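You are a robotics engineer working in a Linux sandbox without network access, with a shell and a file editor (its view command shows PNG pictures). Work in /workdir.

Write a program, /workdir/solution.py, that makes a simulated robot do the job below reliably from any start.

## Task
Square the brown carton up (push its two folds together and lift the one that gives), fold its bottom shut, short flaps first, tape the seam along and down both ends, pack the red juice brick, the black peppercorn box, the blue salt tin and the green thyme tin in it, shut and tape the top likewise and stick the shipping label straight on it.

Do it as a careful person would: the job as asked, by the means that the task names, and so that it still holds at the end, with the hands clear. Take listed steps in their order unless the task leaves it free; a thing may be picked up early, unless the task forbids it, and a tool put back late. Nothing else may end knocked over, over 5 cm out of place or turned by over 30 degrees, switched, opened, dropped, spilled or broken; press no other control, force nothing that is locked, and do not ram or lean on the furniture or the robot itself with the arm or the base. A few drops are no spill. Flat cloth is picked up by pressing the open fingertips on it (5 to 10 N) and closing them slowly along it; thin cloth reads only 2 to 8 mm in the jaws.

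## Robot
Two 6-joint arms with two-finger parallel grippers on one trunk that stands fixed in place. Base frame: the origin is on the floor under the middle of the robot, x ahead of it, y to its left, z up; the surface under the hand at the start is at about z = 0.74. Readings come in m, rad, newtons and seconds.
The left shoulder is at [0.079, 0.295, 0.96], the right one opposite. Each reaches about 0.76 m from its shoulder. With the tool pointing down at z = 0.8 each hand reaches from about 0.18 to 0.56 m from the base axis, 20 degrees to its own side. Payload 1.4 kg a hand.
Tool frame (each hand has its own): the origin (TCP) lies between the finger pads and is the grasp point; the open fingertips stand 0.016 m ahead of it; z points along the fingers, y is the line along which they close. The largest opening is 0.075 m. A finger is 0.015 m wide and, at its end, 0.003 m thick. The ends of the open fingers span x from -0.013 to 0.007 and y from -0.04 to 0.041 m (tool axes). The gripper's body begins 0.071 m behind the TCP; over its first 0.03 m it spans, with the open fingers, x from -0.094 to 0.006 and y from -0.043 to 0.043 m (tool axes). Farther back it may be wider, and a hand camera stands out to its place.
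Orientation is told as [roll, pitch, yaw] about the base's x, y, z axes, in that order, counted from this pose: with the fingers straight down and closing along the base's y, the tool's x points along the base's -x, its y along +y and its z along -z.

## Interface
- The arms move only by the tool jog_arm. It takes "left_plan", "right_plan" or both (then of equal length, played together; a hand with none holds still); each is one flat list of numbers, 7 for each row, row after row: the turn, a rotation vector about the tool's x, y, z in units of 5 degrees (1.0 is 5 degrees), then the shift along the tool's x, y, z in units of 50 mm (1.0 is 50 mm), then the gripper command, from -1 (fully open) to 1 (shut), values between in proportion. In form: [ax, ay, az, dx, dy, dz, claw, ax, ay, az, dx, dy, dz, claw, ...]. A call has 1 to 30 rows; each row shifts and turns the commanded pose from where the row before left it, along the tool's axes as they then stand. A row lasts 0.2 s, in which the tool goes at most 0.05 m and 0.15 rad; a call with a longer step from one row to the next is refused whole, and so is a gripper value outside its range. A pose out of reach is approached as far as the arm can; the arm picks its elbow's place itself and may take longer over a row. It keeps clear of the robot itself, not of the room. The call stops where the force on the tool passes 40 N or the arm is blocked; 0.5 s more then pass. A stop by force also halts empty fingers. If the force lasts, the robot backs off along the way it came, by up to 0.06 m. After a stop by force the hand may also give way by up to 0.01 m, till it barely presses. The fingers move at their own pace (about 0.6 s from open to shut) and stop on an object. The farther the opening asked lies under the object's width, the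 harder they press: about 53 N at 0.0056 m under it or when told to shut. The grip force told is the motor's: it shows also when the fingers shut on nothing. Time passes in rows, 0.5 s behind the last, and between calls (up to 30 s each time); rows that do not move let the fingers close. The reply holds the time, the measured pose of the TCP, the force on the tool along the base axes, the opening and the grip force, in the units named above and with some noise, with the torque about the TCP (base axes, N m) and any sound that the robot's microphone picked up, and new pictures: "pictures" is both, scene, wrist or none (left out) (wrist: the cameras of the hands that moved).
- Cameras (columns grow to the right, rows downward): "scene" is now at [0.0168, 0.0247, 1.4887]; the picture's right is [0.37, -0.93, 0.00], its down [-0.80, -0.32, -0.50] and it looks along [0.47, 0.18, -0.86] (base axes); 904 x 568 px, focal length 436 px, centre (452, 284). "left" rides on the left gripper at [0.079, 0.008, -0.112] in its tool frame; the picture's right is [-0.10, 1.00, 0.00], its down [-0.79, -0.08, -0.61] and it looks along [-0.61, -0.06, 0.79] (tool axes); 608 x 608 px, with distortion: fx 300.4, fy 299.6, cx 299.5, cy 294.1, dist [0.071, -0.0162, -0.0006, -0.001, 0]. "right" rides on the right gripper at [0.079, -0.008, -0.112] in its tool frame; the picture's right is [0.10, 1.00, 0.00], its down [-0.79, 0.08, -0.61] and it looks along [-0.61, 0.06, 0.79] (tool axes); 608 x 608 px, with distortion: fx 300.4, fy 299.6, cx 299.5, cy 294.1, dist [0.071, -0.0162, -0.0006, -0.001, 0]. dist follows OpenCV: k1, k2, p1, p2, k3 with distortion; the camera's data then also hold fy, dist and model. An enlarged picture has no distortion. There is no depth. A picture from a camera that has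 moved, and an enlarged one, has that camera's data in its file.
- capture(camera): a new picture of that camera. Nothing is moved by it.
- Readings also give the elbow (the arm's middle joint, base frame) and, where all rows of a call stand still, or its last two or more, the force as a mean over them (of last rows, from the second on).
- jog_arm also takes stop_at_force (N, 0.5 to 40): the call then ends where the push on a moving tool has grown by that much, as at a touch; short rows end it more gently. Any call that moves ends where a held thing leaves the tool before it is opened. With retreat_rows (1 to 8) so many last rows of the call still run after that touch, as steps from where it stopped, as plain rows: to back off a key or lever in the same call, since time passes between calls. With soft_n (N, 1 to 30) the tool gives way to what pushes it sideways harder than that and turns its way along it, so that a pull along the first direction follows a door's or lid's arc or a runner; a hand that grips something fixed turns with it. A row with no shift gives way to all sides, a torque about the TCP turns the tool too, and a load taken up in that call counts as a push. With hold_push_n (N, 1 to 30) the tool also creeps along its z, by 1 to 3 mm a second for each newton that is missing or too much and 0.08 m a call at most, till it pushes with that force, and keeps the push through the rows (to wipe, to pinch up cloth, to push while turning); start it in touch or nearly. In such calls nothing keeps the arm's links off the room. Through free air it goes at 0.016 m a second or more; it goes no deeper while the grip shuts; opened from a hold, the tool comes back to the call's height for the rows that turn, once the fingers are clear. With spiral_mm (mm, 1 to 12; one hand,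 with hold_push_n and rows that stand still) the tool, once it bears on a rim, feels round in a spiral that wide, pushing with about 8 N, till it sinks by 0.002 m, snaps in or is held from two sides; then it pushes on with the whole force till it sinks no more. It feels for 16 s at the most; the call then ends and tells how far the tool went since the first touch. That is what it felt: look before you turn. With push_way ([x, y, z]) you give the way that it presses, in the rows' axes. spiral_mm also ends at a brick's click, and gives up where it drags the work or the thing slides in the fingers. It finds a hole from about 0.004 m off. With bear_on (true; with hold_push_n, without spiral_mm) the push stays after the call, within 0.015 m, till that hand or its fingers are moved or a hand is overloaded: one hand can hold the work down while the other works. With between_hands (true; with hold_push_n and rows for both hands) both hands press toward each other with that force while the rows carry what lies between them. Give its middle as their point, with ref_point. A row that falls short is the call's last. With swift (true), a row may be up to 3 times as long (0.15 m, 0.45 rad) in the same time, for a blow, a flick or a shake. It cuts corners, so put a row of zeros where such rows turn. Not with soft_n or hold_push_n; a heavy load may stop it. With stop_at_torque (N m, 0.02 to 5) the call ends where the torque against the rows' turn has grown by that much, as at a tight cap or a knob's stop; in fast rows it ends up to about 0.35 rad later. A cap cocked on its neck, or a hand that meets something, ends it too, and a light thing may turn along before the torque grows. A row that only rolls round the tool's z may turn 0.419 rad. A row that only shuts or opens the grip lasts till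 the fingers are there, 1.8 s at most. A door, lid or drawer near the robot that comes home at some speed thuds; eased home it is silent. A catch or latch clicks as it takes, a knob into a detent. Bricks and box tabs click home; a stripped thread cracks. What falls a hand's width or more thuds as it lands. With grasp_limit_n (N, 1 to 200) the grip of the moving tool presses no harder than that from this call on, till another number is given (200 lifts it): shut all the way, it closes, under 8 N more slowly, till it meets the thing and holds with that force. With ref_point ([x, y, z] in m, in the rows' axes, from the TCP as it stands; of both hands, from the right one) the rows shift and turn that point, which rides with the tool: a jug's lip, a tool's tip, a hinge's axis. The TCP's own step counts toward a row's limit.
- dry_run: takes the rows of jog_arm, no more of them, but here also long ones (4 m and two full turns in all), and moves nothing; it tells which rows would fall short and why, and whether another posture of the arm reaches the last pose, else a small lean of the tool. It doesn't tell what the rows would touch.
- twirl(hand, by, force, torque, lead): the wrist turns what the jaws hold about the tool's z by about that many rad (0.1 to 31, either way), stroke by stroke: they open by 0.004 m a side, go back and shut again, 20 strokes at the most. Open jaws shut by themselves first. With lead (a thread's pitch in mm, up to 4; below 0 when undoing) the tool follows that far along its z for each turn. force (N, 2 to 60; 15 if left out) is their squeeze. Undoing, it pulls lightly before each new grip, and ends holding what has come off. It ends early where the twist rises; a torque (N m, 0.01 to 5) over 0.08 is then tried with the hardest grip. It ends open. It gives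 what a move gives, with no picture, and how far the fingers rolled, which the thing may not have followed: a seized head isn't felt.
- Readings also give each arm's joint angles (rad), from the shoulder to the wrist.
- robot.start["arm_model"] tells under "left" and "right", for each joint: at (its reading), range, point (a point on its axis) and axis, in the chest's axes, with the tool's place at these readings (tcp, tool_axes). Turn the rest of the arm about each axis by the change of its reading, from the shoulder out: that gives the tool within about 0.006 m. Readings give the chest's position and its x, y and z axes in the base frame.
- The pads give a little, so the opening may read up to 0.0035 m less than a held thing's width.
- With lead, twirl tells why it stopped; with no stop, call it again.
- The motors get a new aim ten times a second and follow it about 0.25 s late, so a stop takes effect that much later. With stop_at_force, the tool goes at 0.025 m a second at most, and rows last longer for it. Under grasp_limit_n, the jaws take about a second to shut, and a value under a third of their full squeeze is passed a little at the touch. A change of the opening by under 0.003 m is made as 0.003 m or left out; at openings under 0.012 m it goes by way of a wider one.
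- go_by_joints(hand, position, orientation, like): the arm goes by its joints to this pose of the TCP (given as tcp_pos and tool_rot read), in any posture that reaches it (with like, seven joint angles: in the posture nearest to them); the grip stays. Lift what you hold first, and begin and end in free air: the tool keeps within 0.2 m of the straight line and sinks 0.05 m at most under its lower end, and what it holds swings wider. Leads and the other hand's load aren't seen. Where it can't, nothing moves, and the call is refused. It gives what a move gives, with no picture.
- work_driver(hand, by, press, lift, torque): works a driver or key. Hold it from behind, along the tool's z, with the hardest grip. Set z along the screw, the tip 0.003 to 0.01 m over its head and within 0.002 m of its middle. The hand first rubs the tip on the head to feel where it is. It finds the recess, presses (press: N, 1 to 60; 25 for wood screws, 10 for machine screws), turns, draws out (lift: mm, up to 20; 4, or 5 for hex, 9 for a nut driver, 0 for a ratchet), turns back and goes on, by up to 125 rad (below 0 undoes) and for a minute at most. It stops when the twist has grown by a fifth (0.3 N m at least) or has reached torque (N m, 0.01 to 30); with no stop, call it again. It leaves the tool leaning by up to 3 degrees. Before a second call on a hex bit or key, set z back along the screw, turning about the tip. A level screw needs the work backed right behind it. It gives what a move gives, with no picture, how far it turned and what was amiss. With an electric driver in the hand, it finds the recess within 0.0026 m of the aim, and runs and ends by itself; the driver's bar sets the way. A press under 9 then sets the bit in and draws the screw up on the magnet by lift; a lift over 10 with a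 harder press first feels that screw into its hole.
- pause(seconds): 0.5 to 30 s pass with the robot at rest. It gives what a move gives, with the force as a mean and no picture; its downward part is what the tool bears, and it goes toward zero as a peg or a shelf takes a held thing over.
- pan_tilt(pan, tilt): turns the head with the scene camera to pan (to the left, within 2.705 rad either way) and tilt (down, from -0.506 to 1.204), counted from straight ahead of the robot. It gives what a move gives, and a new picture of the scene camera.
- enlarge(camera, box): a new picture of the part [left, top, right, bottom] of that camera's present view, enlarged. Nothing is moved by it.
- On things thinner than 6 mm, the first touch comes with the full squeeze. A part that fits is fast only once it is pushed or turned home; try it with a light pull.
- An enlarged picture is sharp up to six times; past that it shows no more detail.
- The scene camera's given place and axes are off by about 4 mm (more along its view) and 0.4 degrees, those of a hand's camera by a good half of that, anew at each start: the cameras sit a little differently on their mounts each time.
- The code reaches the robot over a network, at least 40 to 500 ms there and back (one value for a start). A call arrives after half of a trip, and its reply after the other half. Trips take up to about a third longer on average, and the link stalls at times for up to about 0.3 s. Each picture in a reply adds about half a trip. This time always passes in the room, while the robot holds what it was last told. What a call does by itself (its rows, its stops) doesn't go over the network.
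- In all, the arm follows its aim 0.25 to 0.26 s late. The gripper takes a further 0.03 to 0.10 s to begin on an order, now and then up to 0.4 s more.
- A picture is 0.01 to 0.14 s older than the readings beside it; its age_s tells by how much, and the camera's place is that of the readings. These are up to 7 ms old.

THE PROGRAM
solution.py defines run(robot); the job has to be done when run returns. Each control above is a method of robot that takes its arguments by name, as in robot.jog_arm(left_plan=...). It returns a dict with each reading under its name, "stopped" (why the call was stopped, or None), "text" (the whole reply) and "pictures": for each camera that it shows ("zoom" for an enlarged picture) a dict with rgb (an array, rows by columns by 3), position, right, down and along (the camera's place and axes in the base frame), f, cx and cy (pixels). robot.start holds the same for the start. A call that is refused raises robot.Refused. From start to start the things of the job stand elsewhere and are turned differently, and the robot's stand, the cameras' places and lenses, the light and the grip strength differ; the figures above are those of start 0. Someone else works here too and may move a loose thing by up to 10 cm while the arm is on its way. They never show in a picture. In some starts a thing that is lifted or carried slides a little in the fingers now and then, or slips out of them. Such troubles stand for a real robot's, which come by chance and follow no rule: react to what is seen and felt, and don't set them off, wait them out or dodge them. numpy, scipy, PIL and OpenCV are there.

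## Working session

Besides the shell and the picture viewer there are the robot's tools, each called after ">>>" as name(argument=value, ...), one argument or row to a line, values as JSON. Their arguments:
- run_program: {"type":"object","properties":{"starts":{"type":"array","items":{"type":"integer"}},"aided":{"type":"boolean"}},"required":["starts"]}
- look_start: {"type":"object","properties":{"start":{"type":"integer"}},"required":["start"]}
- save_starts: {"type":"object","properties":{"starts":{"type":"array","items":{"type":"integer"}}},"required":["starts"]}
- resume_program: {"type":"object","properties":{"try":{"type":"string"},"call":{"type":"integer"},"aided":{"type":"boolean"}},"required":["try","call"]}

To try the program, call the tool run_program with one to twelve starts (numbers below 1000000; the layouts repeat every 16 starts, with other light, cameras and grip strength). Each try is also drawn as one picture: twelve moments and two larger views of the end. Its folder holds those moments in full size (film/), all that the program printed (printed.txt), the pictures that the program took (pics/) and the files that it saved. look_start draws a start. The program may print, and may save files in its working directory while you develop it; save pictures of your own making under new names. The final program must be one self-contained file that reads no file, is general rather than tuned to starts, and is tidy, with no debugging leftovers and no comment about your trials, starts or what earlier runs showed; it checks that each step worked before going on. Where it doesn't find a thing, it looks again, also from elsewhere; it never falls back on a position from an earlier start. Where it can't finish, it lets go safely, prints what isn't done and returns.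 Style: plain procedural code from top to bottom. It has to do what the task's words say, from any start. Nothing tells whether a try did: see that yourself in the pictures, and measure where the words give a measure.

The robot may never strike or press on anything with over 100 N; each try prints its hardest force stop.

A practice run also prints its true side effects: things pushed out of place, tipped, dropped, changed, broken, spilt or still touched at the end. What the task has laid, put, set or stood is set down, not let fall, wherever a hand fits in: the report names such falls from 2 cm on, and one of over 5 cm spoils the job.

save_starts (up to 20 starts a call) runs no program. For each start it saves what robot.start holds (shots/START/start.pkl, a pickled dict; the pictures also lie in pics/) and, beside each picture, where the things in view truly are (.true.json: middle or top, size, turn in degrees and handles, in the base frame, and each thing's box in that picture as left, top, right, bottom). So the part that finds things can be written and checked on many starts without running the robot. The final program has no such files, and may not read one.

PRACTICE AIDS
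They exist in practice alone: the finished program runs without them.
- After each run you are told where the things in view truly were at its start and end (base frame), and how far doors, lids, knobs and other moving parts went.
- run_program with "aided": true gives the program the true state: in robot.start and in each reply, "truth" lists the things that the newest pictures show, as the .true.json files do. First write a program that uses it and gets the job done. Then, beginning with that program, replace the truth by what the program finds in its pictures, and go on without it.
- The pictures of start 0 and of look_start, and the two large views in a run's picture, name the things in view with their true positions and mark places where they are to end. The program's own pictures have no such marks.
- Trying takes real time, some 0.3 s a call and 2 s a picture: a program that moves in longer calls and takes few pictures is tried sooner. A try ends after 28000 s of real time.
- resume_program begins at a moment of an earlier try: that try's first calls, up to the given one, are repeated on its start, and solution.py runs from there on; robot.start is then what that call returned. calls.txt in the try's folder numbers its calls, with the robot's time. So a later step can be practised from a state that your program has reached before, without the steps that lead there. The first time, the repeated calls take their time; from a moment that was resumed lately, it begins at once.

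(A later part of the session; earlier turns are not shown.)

```bash
cd /workdir && cat src/e_gun.py src/i_room.py src/j_run.py
```

```text
# ---- taking things, and the tape gun; its frame has x from the handle toward the roller, and z up where it lies
ROLLER, WEIGHT = V(0.1415, -0.0505, 0), V(0.02, -0.005, 0)
GUN_BALLS = np.array([(*(V(0.0345, 0.0075) + 0.027 * level(a * D)[:2]), 0, 0.035) for a in range(0, 360, 60)] + [(*ROLLER[:2], z, 0.013) for z in (-0.018, 0, 0.018)]
                     + [(0.128, -0.028, z, 0.007) for z in (-0.02, 0, 0.02)] + [(0.1, -0.025, -0.022, 0.012)] + [(x, -0.017, 0, 0.018) for x in (-0.14, -0.11, -0.08, -0.05)])
def take(hand, name, grip, width, size, force):
    """Bring the open hand over a thing, make sure with its camera that the thing is there, and grip it where it is so thick."""
    travel(hand, shifted(S['at'][name] @ grip, 0.08 * Z), width)
    pics = [look(hand)]
    if not check(name, pics, 0.012, 0.35):
        G, share, kind = find(name, pics, S['at'][name], V(0.04, 0.04))
        if share > SEEN.get(name, 0.6): set_thing(name, G, kind)
        if not 0.3 < share <= SEEN.get(name, 0.6) or norm((G - S['at'][name])[:3, 3]) > 0.012: raise Failed('the %s does not lie as it did' % name)
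    T = S['at'][name] @ grip; servo(hand, shifted(T, 0.04 * Z)); go(hand, T, speed=0.06); servo(hand, T, limit=5)
    if tip(hand)[2] - T[2, 3] > 0.006: raise Failed('the hand does not get down on the %s' % name)
    jaws(hand, 0, grasp_limit_n=force)
    if abs(opening(hand) - size) > 0.007: raise Failed('the %s is not in the hand' % name)
    S['taken'][hand] = name, S['at'].pop(name), T; del S['things'][name]
    return T
def release(hand, width):
    S['load'][hand] = S['held'][hand] = S['taken'][hand] = None; jaws(hand, width, grasp_limit_n=200)
def put_back(hand):
    """Set what the hand holds down where it was taken; if it has slipped out, it will have to be searched for."""
    name, G, T = S['taken'][hand]; width = opening(hand)
    if width > 0.008: travel(hand, shifted(T, 0.08 * Z), speed=0.15); go(hand, shifted(T, 0.015 * Z)); servo(hand, shifted(T, 0.004 * Z), limit=5); S['load'][hand] = None; go(hand, T, speed=0.05)
    release(hand, min(width + 0.024, 0.075)); set_thing(name, G)
    if width > 0.008: go(hand, shifted(T, 0.08 * Z))
# The hand's poses in the gun's frame; in the first, which is for taping, the camera is on the roller's side.
GRIPS = [tool(lean, 0, camera, x, -0.017, 0) @ offset(0, 0, 0.018) for lean, camera, x in ((15, 0, -0.05), (15, 180, -0.06), (0, 180, -0.068), (28, 180, -0.055), (-6, 180, -0.071))]
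def gun_reach(grip, *frames):
    options = ways(lambda: [shifted(grip, z * Z) for z in (0.08, 0)])
    return min(pick('right', G, options, 0.015, width=0.045, touch=['table'], skip=['gun', 'arm'])[1] for G in frames)
def take_gun(grip):
    S['grip'] = grip; T = take('right', 'gun', grip, 0.055, 0.021, 200)
    carry('right', inv(grip), GUN_BALLS); S['load']['right'] = 3.8 * Z, at(inv(grip), WEIGHT)
    go('right', shifted(T, 0.08 * Z))
    gun('lifted')  # dev
def move_gun(G):
    """Lay the gun into this frame."""
    def carry_gun():
        take_gun(search(lambda grip: [gun_reach(grip, S['at']['gun'], G)], GRIPS, np.arange(len(GRIPS)) * 0.02)[0])
        S['taken']['right'] = 'gun', G, G @ S['grip']; put_back('right')
    def there():
        park(); locate('gun')
        return norm((S['at']['gun'] - G)[:3, 3]) < 0.012 and norm((S['at']['gun'] - G)[:3, 0]) < 0.15
    if not np.allclose(G, S['at']['gun']): persist(carry_gun, there)
def gun_spot(ratings, otherwise):
    """The best frame for the gun that leaves the work these ratings; one from which it can't be taken for taping is rated otherwise."""
    now = S['at']['gun']
    def rate(G):
        set_thing('gun', G); yield 1 if G is now else clearance(S['things']['gun'], 'gun') / 0.03
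        yield max(gun_reach(GRIPS[0], G), otherwise)
        yield max(gun_reach(grip, now, G) for grip in GRIPS)
        yield max(gun_reach(grip, S['home']['gun'], G) for grip in GRIPS)
        yield from ratings()
    points = spread_over(S['at']['table'] @ offset(0, -0.15, 0.029), V(0.305, 0.28), 0.025)
    spots = [frame(rz(turn * D + heading(p - BASE['right'])), p) @ offset(*-WEIGHT) for p in points if norm(p - BASE['right']) < 0.62 for turn in range(-110, 111, 15)]
    G, rating = search(rate, [now] + spots, [0] + [0.25 - 0.5 * min(norm(at(T, GUN_BALLS[:, :3]) - V(0.43, -0.05, TABLE)).min(), 0.4) for T in spots]); set_thing('gun', now)
    P('  gun spot', np.round(G[:2, 3], 3), round(heading(G[:3, 0]) / D), round(rating, 2), 'ready', round(gun_reach(GRIPS[0], G), 1))  # dev
    return G
def clear_gun():
    """Lay the gun where it is out of the way while the carton is opened."""
    things = dict(S['things']); del S['things']['gun']; goal, rating, in_the_way = plan_room(opening_rating, *opening_spots())
    for name in in_the_way: del S['things'][name]
    P('  opening', np.round(goal[:2, 3], 3), round(heading(goal[:3, 0]) / D), round(rating, 2), in_the_way)  # dev
    def ratings():
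        yield from (r + 1 - rating for r in opening_rating(goal))
        yield sheet_path(sheet(), goal)[1]
    G = gun_spot(ratings, 0.6); S['things'] = things; move_gun(G)
def gun(tag):  # dev
    g=truth().get('red tape gun');G=pose('right')@inv(S['grip']);E=inv(G)
    P('   gun',tag,'off',(np.round(at(E,g['centre'])*1e3),round(g['yaw']-heading(G[:3,0])/D),g['tilt']) if g else None,'F',np.round(felt('right',at(inv(S['grip']),ROLLER)),1),'o',opening('right'))
# ---- making room on a crowded table
def drawing_way(name, top, step):
    """The best way for the right hand's open fingertips to ride on this point of a thing's top, by this step."""
    out = heading(top - BASE['right']) / D; stops = (0, 0.04), (0, 0), (0.5, 0), (1, 0), (1, 0.04)
    options = ways(lambda lean, aside, camera: [tool(lean, out + aside, camera, top + part * step + up * Z) for part, up in stops], (0, 10, 20), (0, 40, -40), (180, 0))
    return pick('right', np.eye(4), options, 0.01, width=0.055, skip=[name])
def draw_along(name, top, step):
    """Press on a thing's top, and draw it along the table by this step."""
    (above, *way, off), _ = best(drawing_way(name, top, step))[0]
    travel('right', above, 0.055); servo('right', shifted(way[0], 0.012 * Z)); push('right', way[0], -8 * Z); push('right', way, 2 * unit(step) - 8 * Z, 0.04)
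    for force in (3.5, 5, 6.5, 8):
        loc(way[-1], 'drawn')  # dev
        if dot(way[-1][:3, 3] - tip('right'), unit(step)) > 0.005: push('right', way[-1], force * unit(step) - 8 * Z, 0.04)
    lift_off('right', way[-1], (off - way[-1])[:3, 3])
def free_gun():
    """If the gun lies too near the robot to be gripped, draw it away; it will be put back as near its place as the hand gets."""
    def reach(G): return max(gun_reach(grip, G) for grip in GRIPS)
    def draw_gun():
        now = S['at']['gun']; draw_along('gun', at(now @ ROLL[0], 0, 0, ROLL[1][2]), 0.06 * away); set_thing('gun', shifted(now, 0.05 * away))
    def drawn():
        park(); locate('gun')
        return reach(S['at']['gun']) > 0.3
    if reach(S['at']['gun']) > -0.3: return
    spots = [shifted(S['at']['gun'] @ frame(rz(turn * D), 0 * Z), 0.03 * level(a * D)) for turn in (0, 12, -12) for a in range(0, 360, 30)]
    S['home']['gun'] = max(spots, key=lambda G: reach(G) + reach(between(S['at']['gun'], G, 0.7))); away = unit((S['home']['gun'] - S['at']['gun'])[:3, 3]); persist(draw_gun, drawn)
def lane(G):
    """The room that the label's feeder takes up on its way between this frame and the one beside its own place."""
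    home = S['home']['label']; x, y, _ = at(inv(home), G[:3, 3])
    return home @ offset(x, y / 2, 0) @ FEEDER[0], FEEDER[1] + abs(y) / 2 * Y
def slide_feeder(goal):
    """Push the label's feeder along one of its axes into this frame, a step at a time; pushing a little upward eases it."""
    def rest(): return (goal - S['at']['label'])[:3, 3]
    axis = max([*goal[:3, :2].T, *-goal[:3, :2].T], key=lambda axis: dot(axis, rest())); aside = np.cross(Z, axis); doubt = {'left': 0.25, 'right': 0}; stuck = 0
    for _ in range(20):
        way = dot(rest(), axis); force = 11.5 * unit(axis + np.clip(dot(rest(), aside) / 0.08, -0.28, 0.28) * aside) + 3.5 * Z
        if way < 0.01: return
        choices = [(axis, min(far, way + min(0.007 * stuck, 0.014)), force, hand) for far in (0.15, 0.1, 0.05) for hand in HANDS]
        how = search(lambda how: [shoving_way('label', *how)[1]], choices, [0.45 - 3 * far + doubt[hand] for _, far, _, hand in choices])[0]
        if attempt(shove, 'label', *how): let_go()
        park(); locate('label'); stuck = (stuck + 1) * (dot(rest(), axis) > way - 0.012); doubt[how[3]] += 0.15 * (stuck > 0)
    raise Failed("the label's feeder does not slide")
def clear_table():
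    """Plan where the carton is to be opened, and move the items, the label's feeder and the gun that would be in the way."""
    free_gun(); things = dict(S['things']); home = S['at']['label']
    for name in ('gun', *ITEMS): del S['things'][name]
    def rate(G):
        set_thing('label', G); yield 1 if G is home else clearance([lane(G)], 'label') / 0.008
        yield search(opening_rating, *opening_spots())[1]
    shifts = [V(x, y * side, 0) for x, y in ((0.027, 0.027), (0.028, 0.3), (0.028, 0.35), (0.028, 0.4)) for side in (1, -1)]
    aside = search(rate, [home] + [home @ offset(*shift) for shift in shifts], np.r_[0, 0.5 + norm(np.array(shifts))])[0]
    set_thing('label', aside); goal = search(opening_rating, *opening_spots())[0]
    P('  feeder', np.round(at(inv(home), aside[:3, 3]), 3), 'opening', np.round(goal[:2, 3], 3), round(heading(goal[:3, 0]) / D))  # dev
    S['busy'] = [lane(aside), *panels(*raised(goal, 135)), *[(T @ SHEET[0], SHEET[1]) for T in sheet_path(sheet(), goal)[0]]]; set_thing('label', home); S['things'] = things
    for least in (0.5, -np.inf):
        names = [name for name in ITEMS if handy(name, S['things'][name][0][0]) < least or aside is not home and aloof(S['at'][name]) < 0]
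        while names: move_item(names.pop(np.argmax([any_grasp(name, S['things'][name][0][0])[1] for name in names])), PACKING)
    for G in (home @ offset(at(inv(home), aside[:3, 3])[0], 0, 0), aside) * (aside is not home): slide_feeder(G)
    clear_gun()
def feeder_back():
    """Draw the carton out of the way to the label if need be, and slide the label's feeder back if it is far from its place."""
    home, now = S['home']['label'], S['at']['label']; K, *shape = carton_state()
    def away(): return norm((S['at']['label'] - home)[:3, 3]) > 0.047
    def clear(): return min(box_gap(lane(now), at(T, CORNERS * half)).min() for T, half in S['things']['carton'])
    def rate(step):
        set_carton(shifted(K, step), *shape); yield min(clear() - 0.02, clearance(S['things']['carton']), inside(at(S['K'], CORNERS * V(0.1, 0.07, 0)))) / 0.025
        yield drawing_way('carton', seam(K)[:3, 3], step)[1]
        yield best_label_grip()[1]
    def draw_carton(): draw_along('carton', seam(S['K'])[:3, 3], spot - S['K'][:3, 3]); set_carton(frame(S['K'][:3, :3], spot), *shape)
    if not away() and best_label_grip()[1] > -0.2: return
    goal = home @ offset(0.015, 0, 0) if away() else now
    steps = spread_over(np.eye(4), V(0.21, 0.21), 0.03); set_thing('label', goal); spot = K[:3, 3] + search(rate, steps, norm(steps))[0]; set_thing('label', now); set_carton(K, *shape)
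    P('  spot', np.round(spot, 3))  # dev
    persist(draw_carton, lambda: measure() and norm(spot - S['K'][:3, 3]) < 0.02); locate('label')
    for _ in range(3):
        if away(): slide_feeder(goal)
    if away(): raise Failed("the label's feeder is not back in its place")
# ---- the job
def work_rating(K):
    """How well the upper end can be folded and taped with the carton in this frame."""
    end = upper_end(K); left, right = sides(K, (0, 2)); flaps = turned(S['flaps'], end, {left: -47 * D, ends(K)[0]: -52 * D * end})
    creased = turned(flaps, end, {1: 48 * D, 3: 48 * D}); locked = turned(flaps, end, {1: 86 * D, 3: 86 * D, left: 44 * D})
    if end: yield clearance(panels(K, S['skew'], turned(flaps, end, {left: -85 * D}))) / 0.05
    yield from (way[1] for way in taping_ways(K, locked))
    yield from (way[1] + 0.3 for way in [*[crease_way('right', K, flaps, i) for i in (1, 3)], *locking_ways(K, creased), *long_flap_ways(K, locked, right)])
def stand(end):
    """Stand the carton where the hands can work on it, with this end up."""
    spots = np.array(list(itertools.product(V(0.405, 0.42, 0.435) + 0.015 * end, np.arange(-0.085 + 0.04 * end, 0.06, 0.02), (160, 155, 165) + (-20, -25, -15) * end)))
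    prices = 3 * norm(spots[:, :2] - V(0.42 + 0.015 * end, -0.045)) + np.abs(spots[:, 2] % 180 - 160) / 150
    def rate(K):
        yield carton_path(S['K'], K)[1]
        yield from work_rating(K)
        yield max(way[1] for way in carry_ways(K, end)) + 0.1
    S['spot'] = make_room(rate, [standing(x, y, turn * D, end) for x, y, turn in spots], prices)[0]; bring(S['spot'])
def turn_over():
    def tipped():
        measure(1, 6); K = S['K']
        if K[2, 2] < -0.7 and not tape_shows(()): set_carton(resting(K @ frame(ry(np.pi), 0 * Z), S['skew'], S['flaps']), S['skew'], S['flaps']); measure(1, 6)
        return S['K'][2, 2] > -0.7
    persist(tip_over, tipped)
    mark('tipped')  # dev
    stand(1)
STEPS = [('finding the things', survey), ('making room', clear_table), ('squaring the carton up', square_up), ('standing it bottom up', lambda: stand(0)),
         ('folding the bottom', shut_end), ('taping the bottom', tape_seam), ('turning the carton over', turn_over), ('packing', pack), ('folding the top', shut_end), ('taping the top', tape_seam),
         ('putting the gun back', lambda: move_gun(S['home']['gun'])), ('putting the feeder back', feeder_back), ('sticking the label on', stick_label)]
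def run(robot):
    begin(robot)
    first = restore()  # dev
    for k, (name, step) in enumerate(STEPS):
        if k < first or k > LAST: continue  # dev
        S['step'] = k; P('BEGIN', name, S['n'], round(S['last']['t']))  # dev
        trouble = attempt(step)
        if trouble:
            let_go(); attempt(park); print('Stopped, as %s. Not done: %s.' % (trouble, ', '.join(name for name, _ in STEPS[k:])))
            P('FAILED', name, trouble)  # dev
            return
        S['step'] = k + 1; mark('s%d' % (k + 1))  # dev
    P('DONE')  # dev
```

```bash
cd /workdir && cat src/g_tape.py src/z_dev.py
```

```text
# ---- taping
END = LENGTH / 2 + BOARD
def seam(K):
    """The frame on the middle of the upper seam: x along it toward the robot, z up."""
    return frame(rz(heading(-np.sign(K[0, 0]) * K[:3, 0])), K[:3, 3] + (HEIGHT / 2 + BOARD) * Z)
def gun_pose(p, tilt):
    """The hand's pose in the seam's frame, with the gun's roller at this place and its handle tilted forward."""
    R = ry(tilt * D) @ np.column_stack([-Z, -X, Y])
    return frame(R, p - R @ ROLLER) @ (S['grip'] if S['held']['right'] is not None else GRIPS[0])
def roller(H): return at(inv(H) @ pose('right') @ inv(S['grip']), ROLLER)
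def press_roller(H, p, tilt, force, hold):
    """Bring the roller to this place with this force, while the left hand holds the carton against it; gives the force still wanting."""
    F = H[:3, :3] @ force; point = at(inv(S['grip']), ROLLER); aims = {'right': bear('right', H @ gun_pose(p, tilt), F, point)}
    if hold is not None: aims['left'] = bear('left', hold, -0.8 * F * V(1, 1, 0) - 16 * Z)
    r = play(aims, 0.05)
    P('  roller', np.round(roller(H), 3), np.round(p, 3), round(tilt), np.round(force, 1), np.round(H[:3, :3].T @ felt('right', point), 1), 'L', np.round(at(inv(H), tip('left')), 3), re.findall('heard.*', r['text'])); show()  # dev
def wanting(H, error):
    """The force that moves the roller by this much."""
    J = H[:3, :3].T @ jacobian('right', joints('right'), at(inv(S['grip']), ROLLER))[:3]
    return np.linalg.solve(J / STIFF @ J.T, error)
def roll(H, press, step, goal, tilt, hold):
    """Roll along a face of the carton in steps with this force on it, keeping to the seam's line, till the roller has come as far as goal."""
    start = roller(H); way, into = unit(step), unit(press); force = press + V(0.7, 0, 2) * way; free = 1 - np.abs(into); lefts = [1, 1, 1]; most = V(3, 2 if hold is None else 4, 5)
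    for _ in range(30):
        left = goal - dot(roller(H), way); lefts.append(left)
        if left < (0.003 if left < lefts[-4] - 0.002 else 0.015) or 'snap' in S['heard']: return
        p = roller(H) * V(1, 0, 1) + way * min(left, norm(step)); press_roller(H, p, tilt(p), force, hold)
        if dot(roller(H) - start, into) > 0.02: raise Failed('the roller has run off the carton')
        force = press + free * np.clip(force + 0.6 * wanting(H, free * (p - roller(H))), -most, most)
    raise Failed('the roller is stuck')
def hover(H, p, tilt, hold, near):
    """Bring the roller to this place through the air."""
    force = 0 * Z
    for _ in range(5):
        press_roller(H, p, tilt, force, hold)
        if (np.abs(p - roller(H)) < near).all(): return force
        force = force + 0.8 * wanting(H, p - roller(H))
    return force
def taping_ways(K, flaps):
    """The right hand's way with the gun, and the left hand's holds on the near end and on the far end of the seam."""
    H = seam(K); carton = panels(K, S['skew'], turned(flaps, upper_end(K), dict.fromkeys(range(4), 90 * D))); held = S['held']['right']; r = END + 0.012
    way = [gun_pose(V(x, 0, z), tilt) for x, z, tilt in ((-r - 0.035, -0.047, 3), (-r, 0.022, 3), (0.06 - r, 0.012, 3), (0, 0.012, 20), (r, 0.012, 52), (r, -0.055, 52), (r, -0.055, 25), (r + 0.03, 0.045, 25))]
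    if held is None: carry('right', inv(GRIPS[0]), GUN_BALLS)
    rated = [pick('right', H, ways(lambda: way), 0.012, width=0.022, skip=['carton', 'arm'])]; Q = ik('right', H @ np.array(way))[0]
    for other, rise, places, sides, towards in ((Q[:3], 0.07, (0.07, 0.08, 0.06), [0], [180]), (Q[4:7], 0.035, (-0.04, -0.07, -0.01, 0.02), (0, -0.018, -0.036), range(60, 241, 30))):
        options = ways(lambda x, y, lean, toward, camera: [tool(lean, toward, camera, x, y, z) for z in (rise, 0)], places, sides, (20, 12), towards, (180, 0))
        rated.append(pick('left', H, options, 0.015, width=0.06, touch=['carton'], other=other, carton=carton))
    S['held']['right'] = held
    return rated
def hold_long_flaps(H, hold):
    """Catch both long flaps with the left hand's open fingers, and press them shut."""
    K = S['K']; end = upper_end(K); first = np.clip(S['flaps'][end, [0, 2]].min(), 35 * D, 70 * D)
    on_both = lambda angle, width, more=0: shifted(hold, ((WIDTH - width) / 2 / np.tan(angle) + more) * Z)
    travel('left', on_both(first, 0.075, 0.035), 0.075); servo('left', on_both(first, 0.075, 0.022))
    for a, width, force in ((first, 0.075, 2), ((first + 70 * D) / 2, 0.064, 6), (72 * D, 0.05, 10), (90 * D, 0.044, 16)):
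        push('left', on_both(a, width), -force * Z, widths={'left': width})
        loc(H, round(a / D))  # dev
    if at(inv(H), tip('left'))[2] > 0.008: raise Failed('the long flaps do not shut')
    set_carton(K, S['skew'], turned(S['flaps'], end, dict.fromkeys(range(4), 90 * D)))
def lift_off(hand, T, away=0.05 * Z): push(hand, T, 0 * Z, 0.1); go(hand, shifted(T, away))
def track():
    """The seam's frame from a new close-up, as the carton shifts under the hands."""
    pic = carton_picture(S['K'], 0.2); K, share = refine([pic], 'brown', solids(panels(np.eye(4), S['skew'], S['flaps'])), S['K'], 0.012, 0.3)
    P('  track', round(share, 2), np.round(at(inv(seam(S['K'])), seam(K)[:3, 3]), 3), round(wrap(heading(K[:3, 0]) - heading(S['K'][:3, 0])) / D, 1))  # dev
    if share > 0.5: set_carton(K, S['skew'], S['flaps'])
    report('tracked', pic)  # dev
    return seam(S['K'])
def land(H, p, tilt, press, hold, aside=0):
    """Bring the roller from this place onto a wall; it drifts sideways as the force grows, so the aim is put right till it is on the seam's line."""
    for _ in range(3):
        hover(H, p + aside * Y, tilt, hold, V(0.008, 0.004, 0.004)); press_roller(H, p + aside * Y + 0.005 * unit(press), tilt, press, hold)
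        if abs(roller(H)[1]) < 0.005: return
        aside = np.clip(aside - roller(H)[1], -0.018, 0.018)
def tape():
    """Roll the gun up the far wall, along the seam and down the near wall, and cut the tape."""
    _, ((_, hold), _), _ = best(*taping_ways(S['K'], S['flaps'])); hold_long_flaps(seam(S['K']), hold); H = track(); p = V(-END - 0.02, 0, -0.045); upright = lambda p: 3
    travel('right', H @ gun_pose(p - 0.027 * X, 3), speed=0.15); land(H, p, 3, 6 * X, hold); S['heard'] = ''
    roll(H, 6 * X, 0.008 * Z, -0.014, upright, hold); far = roller(H)[0]; near = far + 2 * END + 0.022; started = 'rip' in S['heard']
    press_roller(H, roller(H), 3, 0.5 * X + 1.5 * Z, hold); hover(H, V(far, 0, 0.022), 3, hold, V(0.02, 0.02, 0.005))
    force = hover(H, V(far + 0.022, 0, 0.02), 3, hold, V(0.005, 0.006, 0.01)); press_roller(H, V(far + 0.022, 0, 0.011), 3, force * X - 6 * Z, hold)
    if not started: raise Failed('the tape does not take')
    if roller(H)[2] < -0.003: raise Failed('the roller has missed the top')
    roll(H, -6 * Z, 0.014 * X, far + 0.06, upright, hold); press_roller(H, roller(H), 3, -8 * Z, None); lift_off('left', hold, H[:3, :3] @ V(0.02, 0, 0.06)); park('left')
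    for goal in (0.03, near - 0.028): H = track(); roll(H, -6 * Z, 0.014 * X, goal, lambda p: np.interp(p[0], (-0.04, END - 0.02), (3, 52)), None)
    if 'snap' in S['heard']: raise Failed('the tape has torn')
    top = roller(H)[2]; (above, hold), _ = taping_ways(S['K'], S['flaps'])[2]; travel('left', above, 0.05); go('left', hold); push('left', hold, -16 * Z)
    hover(H, V(near, 0, top), 52, hold, V(0.004, 0.01, 0.01)); H = track(); rips = S['heard'].count('rip')
    land(H, V(near, 0, top - 0.026), 52, -6 * X, hold, -0.006); roll(H, -6 * X, -0.009 * Z, 0.054 - top, lambda p: 52, hold)
    if S['heard'].count('rip') < rips + 3 and 'snap' not in S['heard']: H = track(); land(H, V(near, 0, top - 0.05), 52, -7.5 * X, hold, -0.006)
    P(S['heard'])  # dev
    p = roller(H)
    for tilt in (52, 44, 36, 29, 22):
        if tilt < 52: press_roller(H, p, tilt, -4 * X, hold)
        if 'snap' in S['heard']: break
    S['whole'] = True; press_roller(H, p + 0.03 * X, tilt, 0 * X, hold); lift_off('left', hold, (above - hold)[:3, 3]); attempt(park, 'left'); go('right', H @ gun_pose(p + V(0.03, 0, 0.1), tilt))
def tape_shows(depths=(0.022, 0.032)):
    """Whether tape shows all along the upper seam, and so far down the near wall."""
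    H = seam(S['K']); pic = close_up(H[:3, 3], 0.16); line = [(x, 0) for x in np.linspace(-0.09, 0.09, 7)] + [(END, -z) for z in depths]
    across = sample(cv2.GaussianBlur(tone(pic, 'tape'), (0, 0), 2), pixel(pic, at(H, np.array([[(x, y, z) for y in (-0.008, 0.008, -0.042, 0.042)] for x, z in line]))))
    P('  tape shows', np.round((across[:, :2].mean(1) - across[:, 2:].mean(1)) * 100).astype(int))  # dev
    return (across[:, :2].mean(1) - across[:, 2:].mean(1)).min() > 0.02
def tape_seam():
    """Take the gun from its place, tape the upper seam, and put the gun back."""
    end = upper_end(S['K']); S['whole'] = False
    def run_tape():
        shut_long_flaps(); best(*taping_ways(S['K'], S['flaps'])); locate('gun')
        if gun_reach(GRIPS[0], S['at']['gun']) < 0.6: move_gun(gun_spot(lambda: [clearance(S['things']['carton']) / 0.1], -2))
        take_gun(GRIPS[0]); tape(); park('left'); put_back('right')
    work(run_tape, lambda: measure(1, long_flaps(end, 8)) and S['whole'] and tape_shows())
    S['taped'][end] = True; set_carton(S['K'], S['skew'], turned(S['flaps'], end, dict.fromkeys(range(4), 90 * D)))
# ---- practice only
WHICH = []
def why(hand, poses, enough, skip=(), force=None, **kw):
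    q, m = ik(hand, np.array(poses)); names = list(S['things']) + ['arm']; out = {'reach': (round(m.min(), 2), int(m.argmin()), np.round(q[m.argmin()], 1).tolist())} if m.min() < enough * 10 else {}
    base = gap(hand, q, skip=names, **kw)
    for n in names + ['self']:
        g = gap(hand, q, skip=[k for k in names if k != n or k in skip], **kw); g = g if n == 'self' else np.where(g < base, g, 1)
        if g.min() < enough: out[n] = (round(g.min(), 3), int(g.argmin()))
    return str(out).replace('np.float64', '')
TR = {}
def truth():
    T = {t['name'].replace('brown carton ', ''): t for t in S['last'].get('truth', [])}; TR.update(T)
    return T
def show(tag=''):
    T = truth(); c = T.get('brown carton')
    P('   T', tag, (c['centre'], c['yaw'], c['tilt']) if c else None, ' '.join('%s:%.0f' % (''.join(w[0] for w in n.split()), t['now']) for n, t in sorted(T.items()) if abs(t.get('now', 0)) > 2 and n not in ('back wall',)))
def true_frame(name): return frame(rz(TR[name]['yaw'] * D), TR[name]['centre'])
MARKS = {}
def mark(name):
    MARKS[name] = pickle.dumps(({k: v for k, v in S.items() if k not in ('robot', 'last')}, TR)); P('MARK', name, S['n'])
    pickle.dump(MARKS, open('marks.pkl', 'wb'))
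def restore():
    import base64, zlib
    truth()
    if 'STATE' not in globals(): return 0
    s, t = pickle.loads(zlib.decompress(base64.b64decode(STATE[1]))); S.update(s); TR.update(t); S['sent'] = s.get('sent', dict(s['aim'])); S['taped'] = s['taped'] if np.ndim(s.get('taped')) else np.array([s['step'] > 5, s['step'] > 9])
    return S['step']
LAST = 99
import pickle
np.set_printoptions(suppress=True, precision=4, linewidth=200)
LOG = []
def P(*a):
    if not LOG: LOG.append(open('log.txt', 'w'))
    print(*a, file=LOG[0], flush=True)
def loc(C,tag):
    show(tag);P('      ',*['%s %s %s'%(h[0],np.round(at(inv(C),tip(h)),3),np.round(C[:3,:3].T@felt(h),1)) for h in HANDS])
def draw(pic,solids,name):
    im=np.ascontiguousarray(pic['rgb'].astype(np.uint8)[:,:,::-1]);im[pic['hidden']>0,0]=140
    for group in solids:
        for u in outline(pic,group)[3]: cv2.circle(im,tuple(int(a) for a in u),1,(255,255,0),-1)
    cv2.imwrite(name,im)
def report(tag,pic=None):
    T,h=S['things']['carton'][0];c=truth().get('brown carton')
    P('  ==',tag,'front wall err',c and np.round((T[:3,3]-c['centre'])*1e3),'K',np.round(S['K'][:3,3],3),'long axis %.1f skew %.1f'%(heading(S['K'][:3,0])/D,S['skew']/D),np.round(S['flaps']/D).astype(int).tolist());show()
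    if pic is not None: draw(pic,[solids(S['things']['carton'])],'fit_%03d.jpg'%S['n'])
def versus(name,T,tag=''):
    t=TR.get({'gun': 'red tape gun', 'label': 'shipping label', 'carton': 'brown carton'}.get(name, name))
    e=t and wrap(heading(T[:3,0])-t['yaw']*D-np.pi/2*(name in ('label','carton')))
    P('  at',name.split()[0],tag,np.round(T[:3,3],3),round(heading(T[:3,0])/D),*(('err',np.round((T[:3,3]-t['centre'])*1e3).astype(int),0 if 'tin' in name else round((wrap(2*e)/2 if name in ITEMS else e)/D,1)) if t else ()))
```

```bash
cd /workdir && grep -v chose runs/119_start152/log.txt | awk '/^BEGIN taping the top/{f=1} f' | cut -c1-220 | head -120
```

```text
BEGIN taping the top 1192 2496
STEP placed_step 1192 2496
STEP <lambda> 1192 2496
  move right [ 0.435 -0.045  0.795] 155 0.6
#1193 t=2503.6 r p=[0.3468 0.031  0.895 ] F=[ 0.2 -0.3  0.8] o=0.0400
#1194 t=2505.6 r p=[0.393  0.0291 0.8773] F=[ 0.3  0.3 -0.5] o=0.0400
#1195 t=2506.8 r p=[0.3957 0.0355 0.879 ] F=[-0.7 -0.3 -0.7] o=0.0400
#1196 t=2508.0 r p=[0.3958 0.0364 0.8788] F=[-1.1 -0.5 -0.9] o=0.0400
#1197 t=2509.3 r p=[0.3953 0.0355 0.8779] F=[-0.4 -0.  -0.5] o=0.0026
#1198 t=2511.2 r p=[0.3819 0.0205 0.8778] F=[-0.4  0.1 -0.9] o=0.0026
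#1199 t=2512.4 r p=[0.3819 0.0204 0.8775] F=[ 0.2  0.3 -0.9] o=0.0026
#1200 t=2513.6 r p=[0.3819 0.0205 0.8774] F=[ 0.2  0.4 -1.9] o=0.0026
#1201 t=2514.7 r p=[0.3819 0.0205 0.8779] F=[ 0.6  0.7 -2.1] o=0.0026
#1202 t=2516.2 r p=[0.3814 0.0219 0.874 ] F=[-0.5 -0.  -0.6] o=0.0296
   T down ([0.468, 0.023, 0.795], -26.0, 90) bbf:90 btf:43 fbf:90 ftf:52 ltf:87 lw:90 rbf:90 rtf:87 rw:90
       l [0.227 0.355 1.214] [-0.1 -0.1  0.1] r [0.381 0.022 0.874] [-0.5 -0.  -0.6]
#1203 t=2518.2 r p=[0.339  0.0113 0.8947] F=[-2.5 -1.   0.8] o=0.0296
#1204 t=2523.5 r p=[ 0.313  -0.3792  1.1399] F=[-1.7  1.   2.4] o=0.0296
  shares [0.9 0.9]
  == measured 0.90 front wall err [-1.  1. -0.] K [ 0.434 -0.046  0.795] long axis 154.4 skew 89.6 [[90, 90, 90, 90], [51, 87, 44, 87]]
   T  ([0.468, 0.023, 0.795], -26.0, 90) btf:43
  at gun 0.00 [-0.017 -0.514  0.769] 150 err [ 1 -6  0] -0.1
#1208 t=2529.3 r p=[ 0.1123 -0.475   0.9582] F=[-1.   0.3 -0.2] o=0.0749
#1210 t=2533.0 r p=[ 0.3104 -0.3802  1.1405] F=[-0.6  0.8  1.8] o=0.0749
  at gun 0.70 [-0.023 -0.507  0.769] 151 err [-5  1  0] 0.8
#1211 t=2536.2 r p=[ 0.0253 -0.5177  0.8327] F=[-0.7  0.4 -0.9] o=0.0551
  at gun 0.85 [-0.02  -0.506  0.769] 151 err [-2  2  0] 0.7
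#1213 t=2538.8 r p=[ 0.0257 -0.5136  0.7902] F=[0.2 0.  0.5] o=0.0551
#1214 t=2539.9 r p=[ 0.0267 -0.5138  0.7895] F=[ 1.1 -0.1  2.2] o=0.0551
#1215 t=2541.8 r p=[ 0.0269 -0.521   0.7527] F=[-0.5  0.5 -1.3] o=0.0551
#1216 t=2542.9 r p=[ 0.027  -0.514   0.7511] F=[-0.2  0.4 -1. ] o=0.0551
#1217 t=2544.1 r p=[ 0.0265 -0.5107  0.7496] F=[0.9 0.1 1.4] o=0.0551
#1218 t=2545.7 r p=[ 0.0265 -0.5103  0.7495] F=[0.9 0.1 1.5] o=0.0218
#1219 t=2547.7 r p=[ 0.0286 -0.5152  0.8205] F=[ 2.9 -0.2  9. ] o=0.0218
   gun lifted off (array([-4.,  3., -5.]), 0, 8) F [ 3.  -1.3  3.6] o 0.0218
#1220 t=2551.7 l p=[ 0.3686 -0.0127  0.9292] F=[ 0.8 -0.9 -1.7] o=0.0749
#1221 t=2553.1 l p=[ 0.3742 -0.0189  0.9184] F=[ 1.1 -1.1 -3.4] o=0.0749
#1222 t=2554.3 l p=[ 0.3726 -0.0166  0.9123] F=[ 0.8 -0.8 -2.9] o=0.0749
#1223 t=2555.7 l p=[ 0.369  -0.0127  0.8927] F=[ 0.9 -0.8 -3.3] o=0.0749
   T 44 ([0.468, 0.023, 0.795], -26.0, 90) btf:43 fbf:90 ftf:52 ltf:87 lw:90 rbf:90 rtf:87
       l [ 0.073 -0.002  0.041] [-1.1  0.3 -3.3] r [ 0.162  0.599 -0.03 ] [-2.3 -1.   8.4]
#1224 t=2557.2 l p=[ 0.3681 -0.013   0.8804] F=[ 0.9 -0.5 -7. ] o=0.0640
   T 57 ([0.47, 0.025, 0.795], -27.0, 90) btf:52 fbf:90 ftf:58 ltf:88 lw:90 rbf:90 rtf:87
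       l [ 0.074 -0.001  0.029] [-1.   0.1 -7. ] r [ 0.162  0.599 -0.03 ] [-2.3 -1.   8.2]
#1225 t=2558.8 l p=[ 0.3665 -0.0122  0.8661] F=[  0.8  -0.5 -10.4] o=0.0499
   T 72 ([0.471, 0.025, 0.795], -28.0, 90) btf:68 fbf:90 ftf:72 ltf:89 lw:90 rbf:90 rtf:88
       l [ 0.076 -0.001  0.015] [ -1.    0.1 -10.4] r [ 0.162  0.599 -0.03 ] [-2.3 -1.   8.1]
#1226 t=2560.6 l p=[ 0.3673 -0.0099  0.8468] F=[  0.3  -0.2 -15.3] o=0.0434
   T 90 ([0.471, 0.025, 0.795], -28.0, 90) btf:90 fbf:90 ftf:90 ltf:90 lw:90 rbf:90 rtf:90
       l [ 0.076 -0.004 -0.004] [ -0.4   0.1 -15.3] r [ 0.162  0.599 -0.03 ] [-2.2 -1.   8.1]
  track 0.87 [-0.    -0.004  0.   ] -1.9
  == tracked front wall err [-0.  1. -0.] K [ 0.436 -0.042  0.795] long axis 152.5 skew 89.6 [[90, 90, 90, 90], [90, 90, 90, 90]]
   T  ([0.471, 0.025, 0.795], -28.0, 90) btf:90 fbf:90 ftf:90 ltf:90 lw:90 rbf:90 rtf:90
#1228 t=2568.7 r p=[ 0.4655 -0.4811  1.2689] F=[ 2.1 -0.1 -0.1] o=0.0218
#1229 t=2573.2 r p=[ 0.601  -0.1136  0.9961] F=[ 1.2  2.3 -0.2] o=0.0218
#1230 t=2574.9 r p=[ 0.5764 -0.1027  0.9792] F=[0.1 0.  0.6] o=0.0218 | l p=[ 0.3667 -0.0102  0.8467] F=[  0.3  -0.2 -15.3] o=0.0437
  roller [-0.124  0.01  -0.059] [-0.128  0.    -0.045] 3 [0. 0. 0.] [0.  1.2 2.3] L [ 0.076  0.004 -0.005] []
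   T  ([0.471, 0.025, 0.795], -28.0, 90) btf:90 fbf:90 ftf:90 lbf:90 ltf:90 lw:90 rbf:90 rtf:90 rw:90
#1231 t=2576.4 r p=[ 0.5779 -0.101   0.9863] F=[-0.6 -0.2  1.5] o=0.0218 | l p=[ 0.3658 -0.0104  0.8465] F=[  0.5  -0.2 -15.2] o=0.0437
  roller [-0.128  0.005 -0.053] [-0.128  0.    -0.045] 3 [ 0.2 -0.   1.9] [0.3 1.3 3.3] L [ 0.077  0.004 -0.005] []
   T  ([0.471, 0.025, 0.795], -28.0, 90) btf:90 fbf:90 ftf:90 lbf:90 ltf:90 lw:90 rbf:90 rtf:90 rw:90
#1232 t=2577.7 r p=[ 0.5771 -0.0983  0.9914] F=[-1.3 -0.7  1.8] o=0.0218 | l p=[ 0.3661 -0.0104  0.8464] F=[  0.7  -0.2 -15.2] o=0.0437
  roller [-0.127  0.001 -0.048] [-0.128  0.    -0.045] 3 [0.4 0.1 3. ] [0.3 1.6 3.5] L [ 0.077  0.004 -0.005] []
   T  ([0.471, 0.025, 0.795], -28.0, 90) btf:90 fbf:90 ftf:90 lbf:90 ltf:90 lw:90 rbf:90 rtf:90 rw:90
#1233 t=2580.4 r p=[ 0.5702 -0.0957  0.9838] F=[-8.4 -0.5 -1.3] o=0.0218 | l p=[ 0.3687 -0.0099  0.847 ] F=[  4.4  -2.3 -15.2] o=0.0437
  roller [-0.113  0.005 -0.055] [-0.124  0.    -0.045] 3 [6. 0. 0.] [4.5 1.6 1.5] L [ 0.075  0.003 -0.004] []
   T  ([0.471, 0.025, 0.795], -28.0, 90) btf:90 fbf:90 ftf:90 lbf:90 ltf:90 lw:90 rbf:90 rtf:90 rw:90
#1234 t=2581.9 r p=[ 0.5658 -0.0949  0.9868] F=[-9.1  0.4 -0.6] o=0.0218 | l p=[ 0.3686 -0.0098  0.847 ] F=[  4.4  -2.3 -15.2] o=0.0437 heard: rip
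  roller [-0.112  0.004 -0.052] [-0.113  0.    -0.047] 3 [6. 0. 2.] [5.2 1.1 2.6] L [ 0.075  0.002 -0.004] ['heard: rip']
   T  ([0.471, 0.025, 0.795], -28.0, 90) btf:90 fbf:90 ftf:90 lbf:90 ltf:90 lw:90 rbf:90 rtf:90 rw:90
#1235 t=2583.1 r p=[ 0.5641 -0.0934  0.9949] F=[-8.8  1.2 -0.5] o=0.0218 | l p=[ 0.3687 -0.0098  0.847 ] F=[  4.3  -2.4 -15.2] o=0.0437
  roller [-0.112  0.003 -0.045] [-0.112  0.    -0.044] 3 [ 6.  -0.1  2.5] [ 5.4 -0.   2.1] L [ 0.075  0.002 -0.004] []
   T  ([0.471, 0.025, 0.795], -28.0, 90) btf:90 fbf:90 ftf:90 lbf:90 ltf:90 lw:90 rbf:90 rtf:90 rw:90
#1236 t=2584.3 r p=[ 0.5636 -0.0921  0.9987] F=[-10.3  -0.1  -0.6] o=0.0218 | l p=[ 0.3677 -0.0108  0.8469] F=[  4.1  -2.7 -15.2] o=0.0437
  roller [-0.112  0.001 -0.041] [-0.112  0.    -0.037] 3 [ 6.  -0.6  2.2] [5.7 1.7 3.2] L [ 0.075  0.004 -0.004] []
   T  ([0.471, 0.025, 0.795], -28.0, 90) btf:90 fbf:90 ftf:90 lbf:90 ltf:90 lw:90 rbf:90 rtf:90 rw:90
#1237 t=2585.5 r p=[ 0.563  -0.092   1.0033] F=[-10.6  -0.2  -0.1] o=0.0218 | l p=[ 0.3681 -0.0104  0.8469] F=[  4.3  -2.4 -15.2] o=0.0437
  roller [-0.112  0.001 -0.036] [-0.112  0.    -0.033] 3 [ 6.  -0.2  2.9] [5.8 1.6 3.7] L [ 0.075  0.003 -0.004] []
   T  ([0.471, 0.025, 0.795], -28.0, 90) btf:90 fbf:90 ftf:90 lbf:90 ltf:90 lw:90 rbf:90 rtf:90 rw:90
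#1238 t=2586.6 r p=[ 0.5627 -0.0921  1.0109] F=[-10.5   0.   -0.3] o=0.0218 | l p=[ 0.3686 -0.0099  0.8469] F=[  4.3  -2.3 -15.2] o=0.0437
  roller [-0.112  0.001 -0.029] [-0.112  0.    -0.028] 3 [ 6.  -0.1  3.4] [5.8 1.4 3.3] L [ 0.075  0.003 -0.004] []
   T  ([0.471, 0.025, 0.795], -28.0, 90) btf:90 fbf:90 ftf:90 lbf:90 ltf:90 lw:90 rbf:90 rtf:90 rw:90
#1239 t=2587.8 r p=[ 0.5623 -0.0919  1.0168] F=[-10.9  -0.4  -0.2] o=0.0218 | l p=[ 0.3685 -0.01    0.8469] F=[  4.3  -2.4 -15.2] o=0.0437
  roller [-0.112  0.001 -0.023] [-0.112  0.    -0.021] 3 [ 6.  -0.1  3.4] [5.9 1.9 3.7] L [ 0.075  0.003 -0.004] []
   T  ([0.471, 0.025, 0.795], -28.0, 90) btf:90 fbf:90 ftf:90 lbf:90 ltf:90 lw:90 rbf:90 rtf:90 rw:90
#1240 t=2589.0 r p=[ 0.5626 -0.092   1.0241] F=[-10.6  -0.1  -0.1] o=0.0218 | l p=[ 0.3687 -0.0098  0.8469] F=[  4.4  -2.3 -15.2] o=0.0437
  roller [-0.112  0.001 -0.016] [-0.112  0.    -0.015] 3 [6.  0.  3.7] [5.8 1.6 3.6] L [ 0.075  0.002 -0.004] []
   T  ([0.471, 0.025, 0.795], -28.0, 90) btf:90 fbf:90 ftf:90 lbf:90 ltf:90 lw:90 rbf:90 rtf:90 rw:90
#1241 t=2591.2 r p=[ 0.5646 -0.0933  1.0246] F=[-1.3 -0.1 -0.2] o=0.0218 | l p=[ 0.3668 -0.0102  0.8466] F=[  0.8  -0.4 -15.3] o=0.0437
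  roller [-0.117  0.001 -0.015] [-0.112  0.001 -0.016] 3 [0.5 0.  1.5] [0.7 1.3 1.4] L [ 0.076  0.004 -0.005] []
   T  ([0.471, 0.025, 0.795], -28.0, 90) btf:90 fbf:90 ftf:90 lbf:90 ltf:90 lw:90 rbf:90 rtf:90 rw:90
#1242 t=2593.0 r p=[ 0.5637 -0.0946  1.0429] F=[-1.6 -1.4  0.9] o=0.0218 | l p=[ 0.3663 -0.0105  0.8465] F=[  0.4  -0.1 -15.2] o=0.0437
  roller [-0.111  0.008  0.004] [-0.112  0.     0.022] 3 [0. 0. 0.] [0.3 2.5 3.3] L [ 0.076  0.004 -0.005] []
   T  ([0.471, 0.025, 0.795], -28.0, 90) btf:90 fbf:90 ftf:90 lbf:90 ltf:90 lw:90 rbf:90 rtf:90 rw:90
#1243 t=2594.4 r p=[ 0.5621 -0.0925  1.0543] F=[-1.7 -1.2  1.8] o=0.0218 | l p=[ 0.3666 -0.0102  0.8465] F=[  1.    0.2 -15.2] o=0.0437
  roller [-0.11   0.004  0.015] [-0.112  0.     0.022] 3 [0.4 0.7 2.8] [0.5 2.  3.9] L [ 0.076  0.004 -0.005] []
   T  ([0.471, 0.025, 0.795], -28.0, 90) btf:90 fbf:90 ftf:90 lbf:90 ltf:90 lw:90 rbf:90 rtf:90 rw:90
#1244 t=2595.6 r p=[ 0.5621 -0.0913  1.06  ] F=[-1.3 -1.2  1.8] o=0.0218 | l p=[ 0.3666 -0.0101  0.8464] F=[  1.    0.2 -15.2] o=0.0437
  roller [-0.11   0.001  0.02 ] [-0.112  0.     0.022] 3 [0.5 0.7 3.7] [0.3 2.  3.7] L [ 0.076  0.004 -0.005] []
   T  ([0.471, 0.025, 0.795], -28.0, 90) btf:90 fbf:90 ftf:90 lbf:90 ltf:90 lw:90 rbf:90 rtf:90 rw:90
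#1245 t=2597.4 r p=[ 0.5459 -0.0823  1.0495] F=[-0.2 -0.8  0.6] o=0.0218 | l p=[ 0.3662 -0.0105  0.8465] F=[  0.4  -0.1 -15.2] o=0.0437
  roller [-0.09   0.004  0.01 ] [-0.09  0.    0.02] 3 [0. 0. 0.] [-0.1  1.4  2. ] L [ 0.077  0.004 -0.005] []
   T  ([0.471, 0.025, 0.795], -28.0, 90) btf:90 fbf:90 ftf:90 lbf:90 ltf:90 lw:90 rbf:90 rtf:90 rw:90
#1246 t=2599.6 r p=[ 0.5445 -0.0823  1.0473] F=[ 1.1  0.6 -6.1] o=0.0218 | l p=[ 0.3661 -0.0105  0.8465] F=[  0.5  -0.1 -15.3] o=0.0437
  roller [-0.09   0.003  0.008] [-0.09   0.     0.011] 3 [ 0.  0. -6.] [-0.1  0.8 -5.7] L [ 0.077  0.004 -0.005] []
   T  ([0.471, 0.025, 0.795], -28.0, 90) btf:90 fbf:90 ftf:90 lbf:90 ltf:90 lw:90 rbf:90 rtf:90 rw:90
#1247 t=2601.1 r p=[ 0.5316 -0.0757  1.0469] F=[ 0.9  1.5 -6.6] o=0.0218 | l p=[ 0.3663 -0.0108  0.8466] F=[  0.9  -0.4 -15.3] o=0.0437
  roller [-0.077  0.003  0.007] [-0.076  0.     0.008] 3 [ 0.7  0.  -6. ] [ 0.5  0.2 -6.2] L [ 0.076  0.004 -0.005] []
   T  ([0.471, 0.025, 0.795], -28.0, 90) btf:90 fbf:90 ftf:90 lbf:90 ltf:90 lw:90 rbf:90 rtf:90 rw:90
#1248 t=2602.6 r p=[ 0.5187 -0.0672  1.047 ] F=[ 1.   1.3 -6.5] o=0.0218 | l p=[ 0.3658 -0.0114  0.8463] F=[  0.7  -0.7 -15.1] o=0.0437
  roller [-0.061  0.     0.007] [-0.063  0.     0.007] 3 [ 0.7 -0.6 -6. ] [ 0.4  0.3 -5.9] L [ 0.076  0.005 -0.005] []
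   T  ([0.471, 0.025, 0.795], -28.0, 90) btf:90 fbf:90 ftf:90 lbf:90 ltf:90 lw:90 rbf:90 rtf:90 rw:90
#1249 t=2604.0 r p=[ 0.509  -0.0618  1.0467] F=[ 0.9  1.1 -6.3] o=0.0218 | l p=[ 0.3657 -0.0115  0.8464] F=[  0.7  -0.7 -15.2] o=0.0437
  roller [-0.05  -0.     0.007] [-0.052  0.     0.007] 3 [ 0.7 -0.6 -6. ] [ 0.3  0.4 -5.8] L [ 0.077  0.005 -0.005] []
   T  ([0.471, 0.025, 0.795], -28.0, 90) btf:90 fbf:90 ftf:90 lbf:90 ltf:90 lw:90 rbf:90 rtf:90 rw:90
#1250 t=2605.4 r p=[ 0.5083 -0.063   1.0458] F=[ 1.7  1.1 -8.5] o=0.0218
  roller [-0.05   0.001  0.006] [-0.05  -0.     0.007] 3 [-0. -0. -8.] [-0.1  0.9 -7.9] L [ 0.077  0.005 -0.005] []
   T  ([0.471, 0.025, 0.795], -28.0, 90) btf:90 fbf:90 ftf:90 lbf:90 ltf:90 lw:90 rbf:90 rtf:90 rw:90
#1251 t=2607.1 l p=[ 0.3682 -0.0109  0.851 ] F=[ 1.2 -0.8 -0.9] o=0.0439
#1252 t=2608.9 l p=[ 0.3535 -0.0035  0.9051] F=[0.2 0.1 2. ] o=0.0439
```

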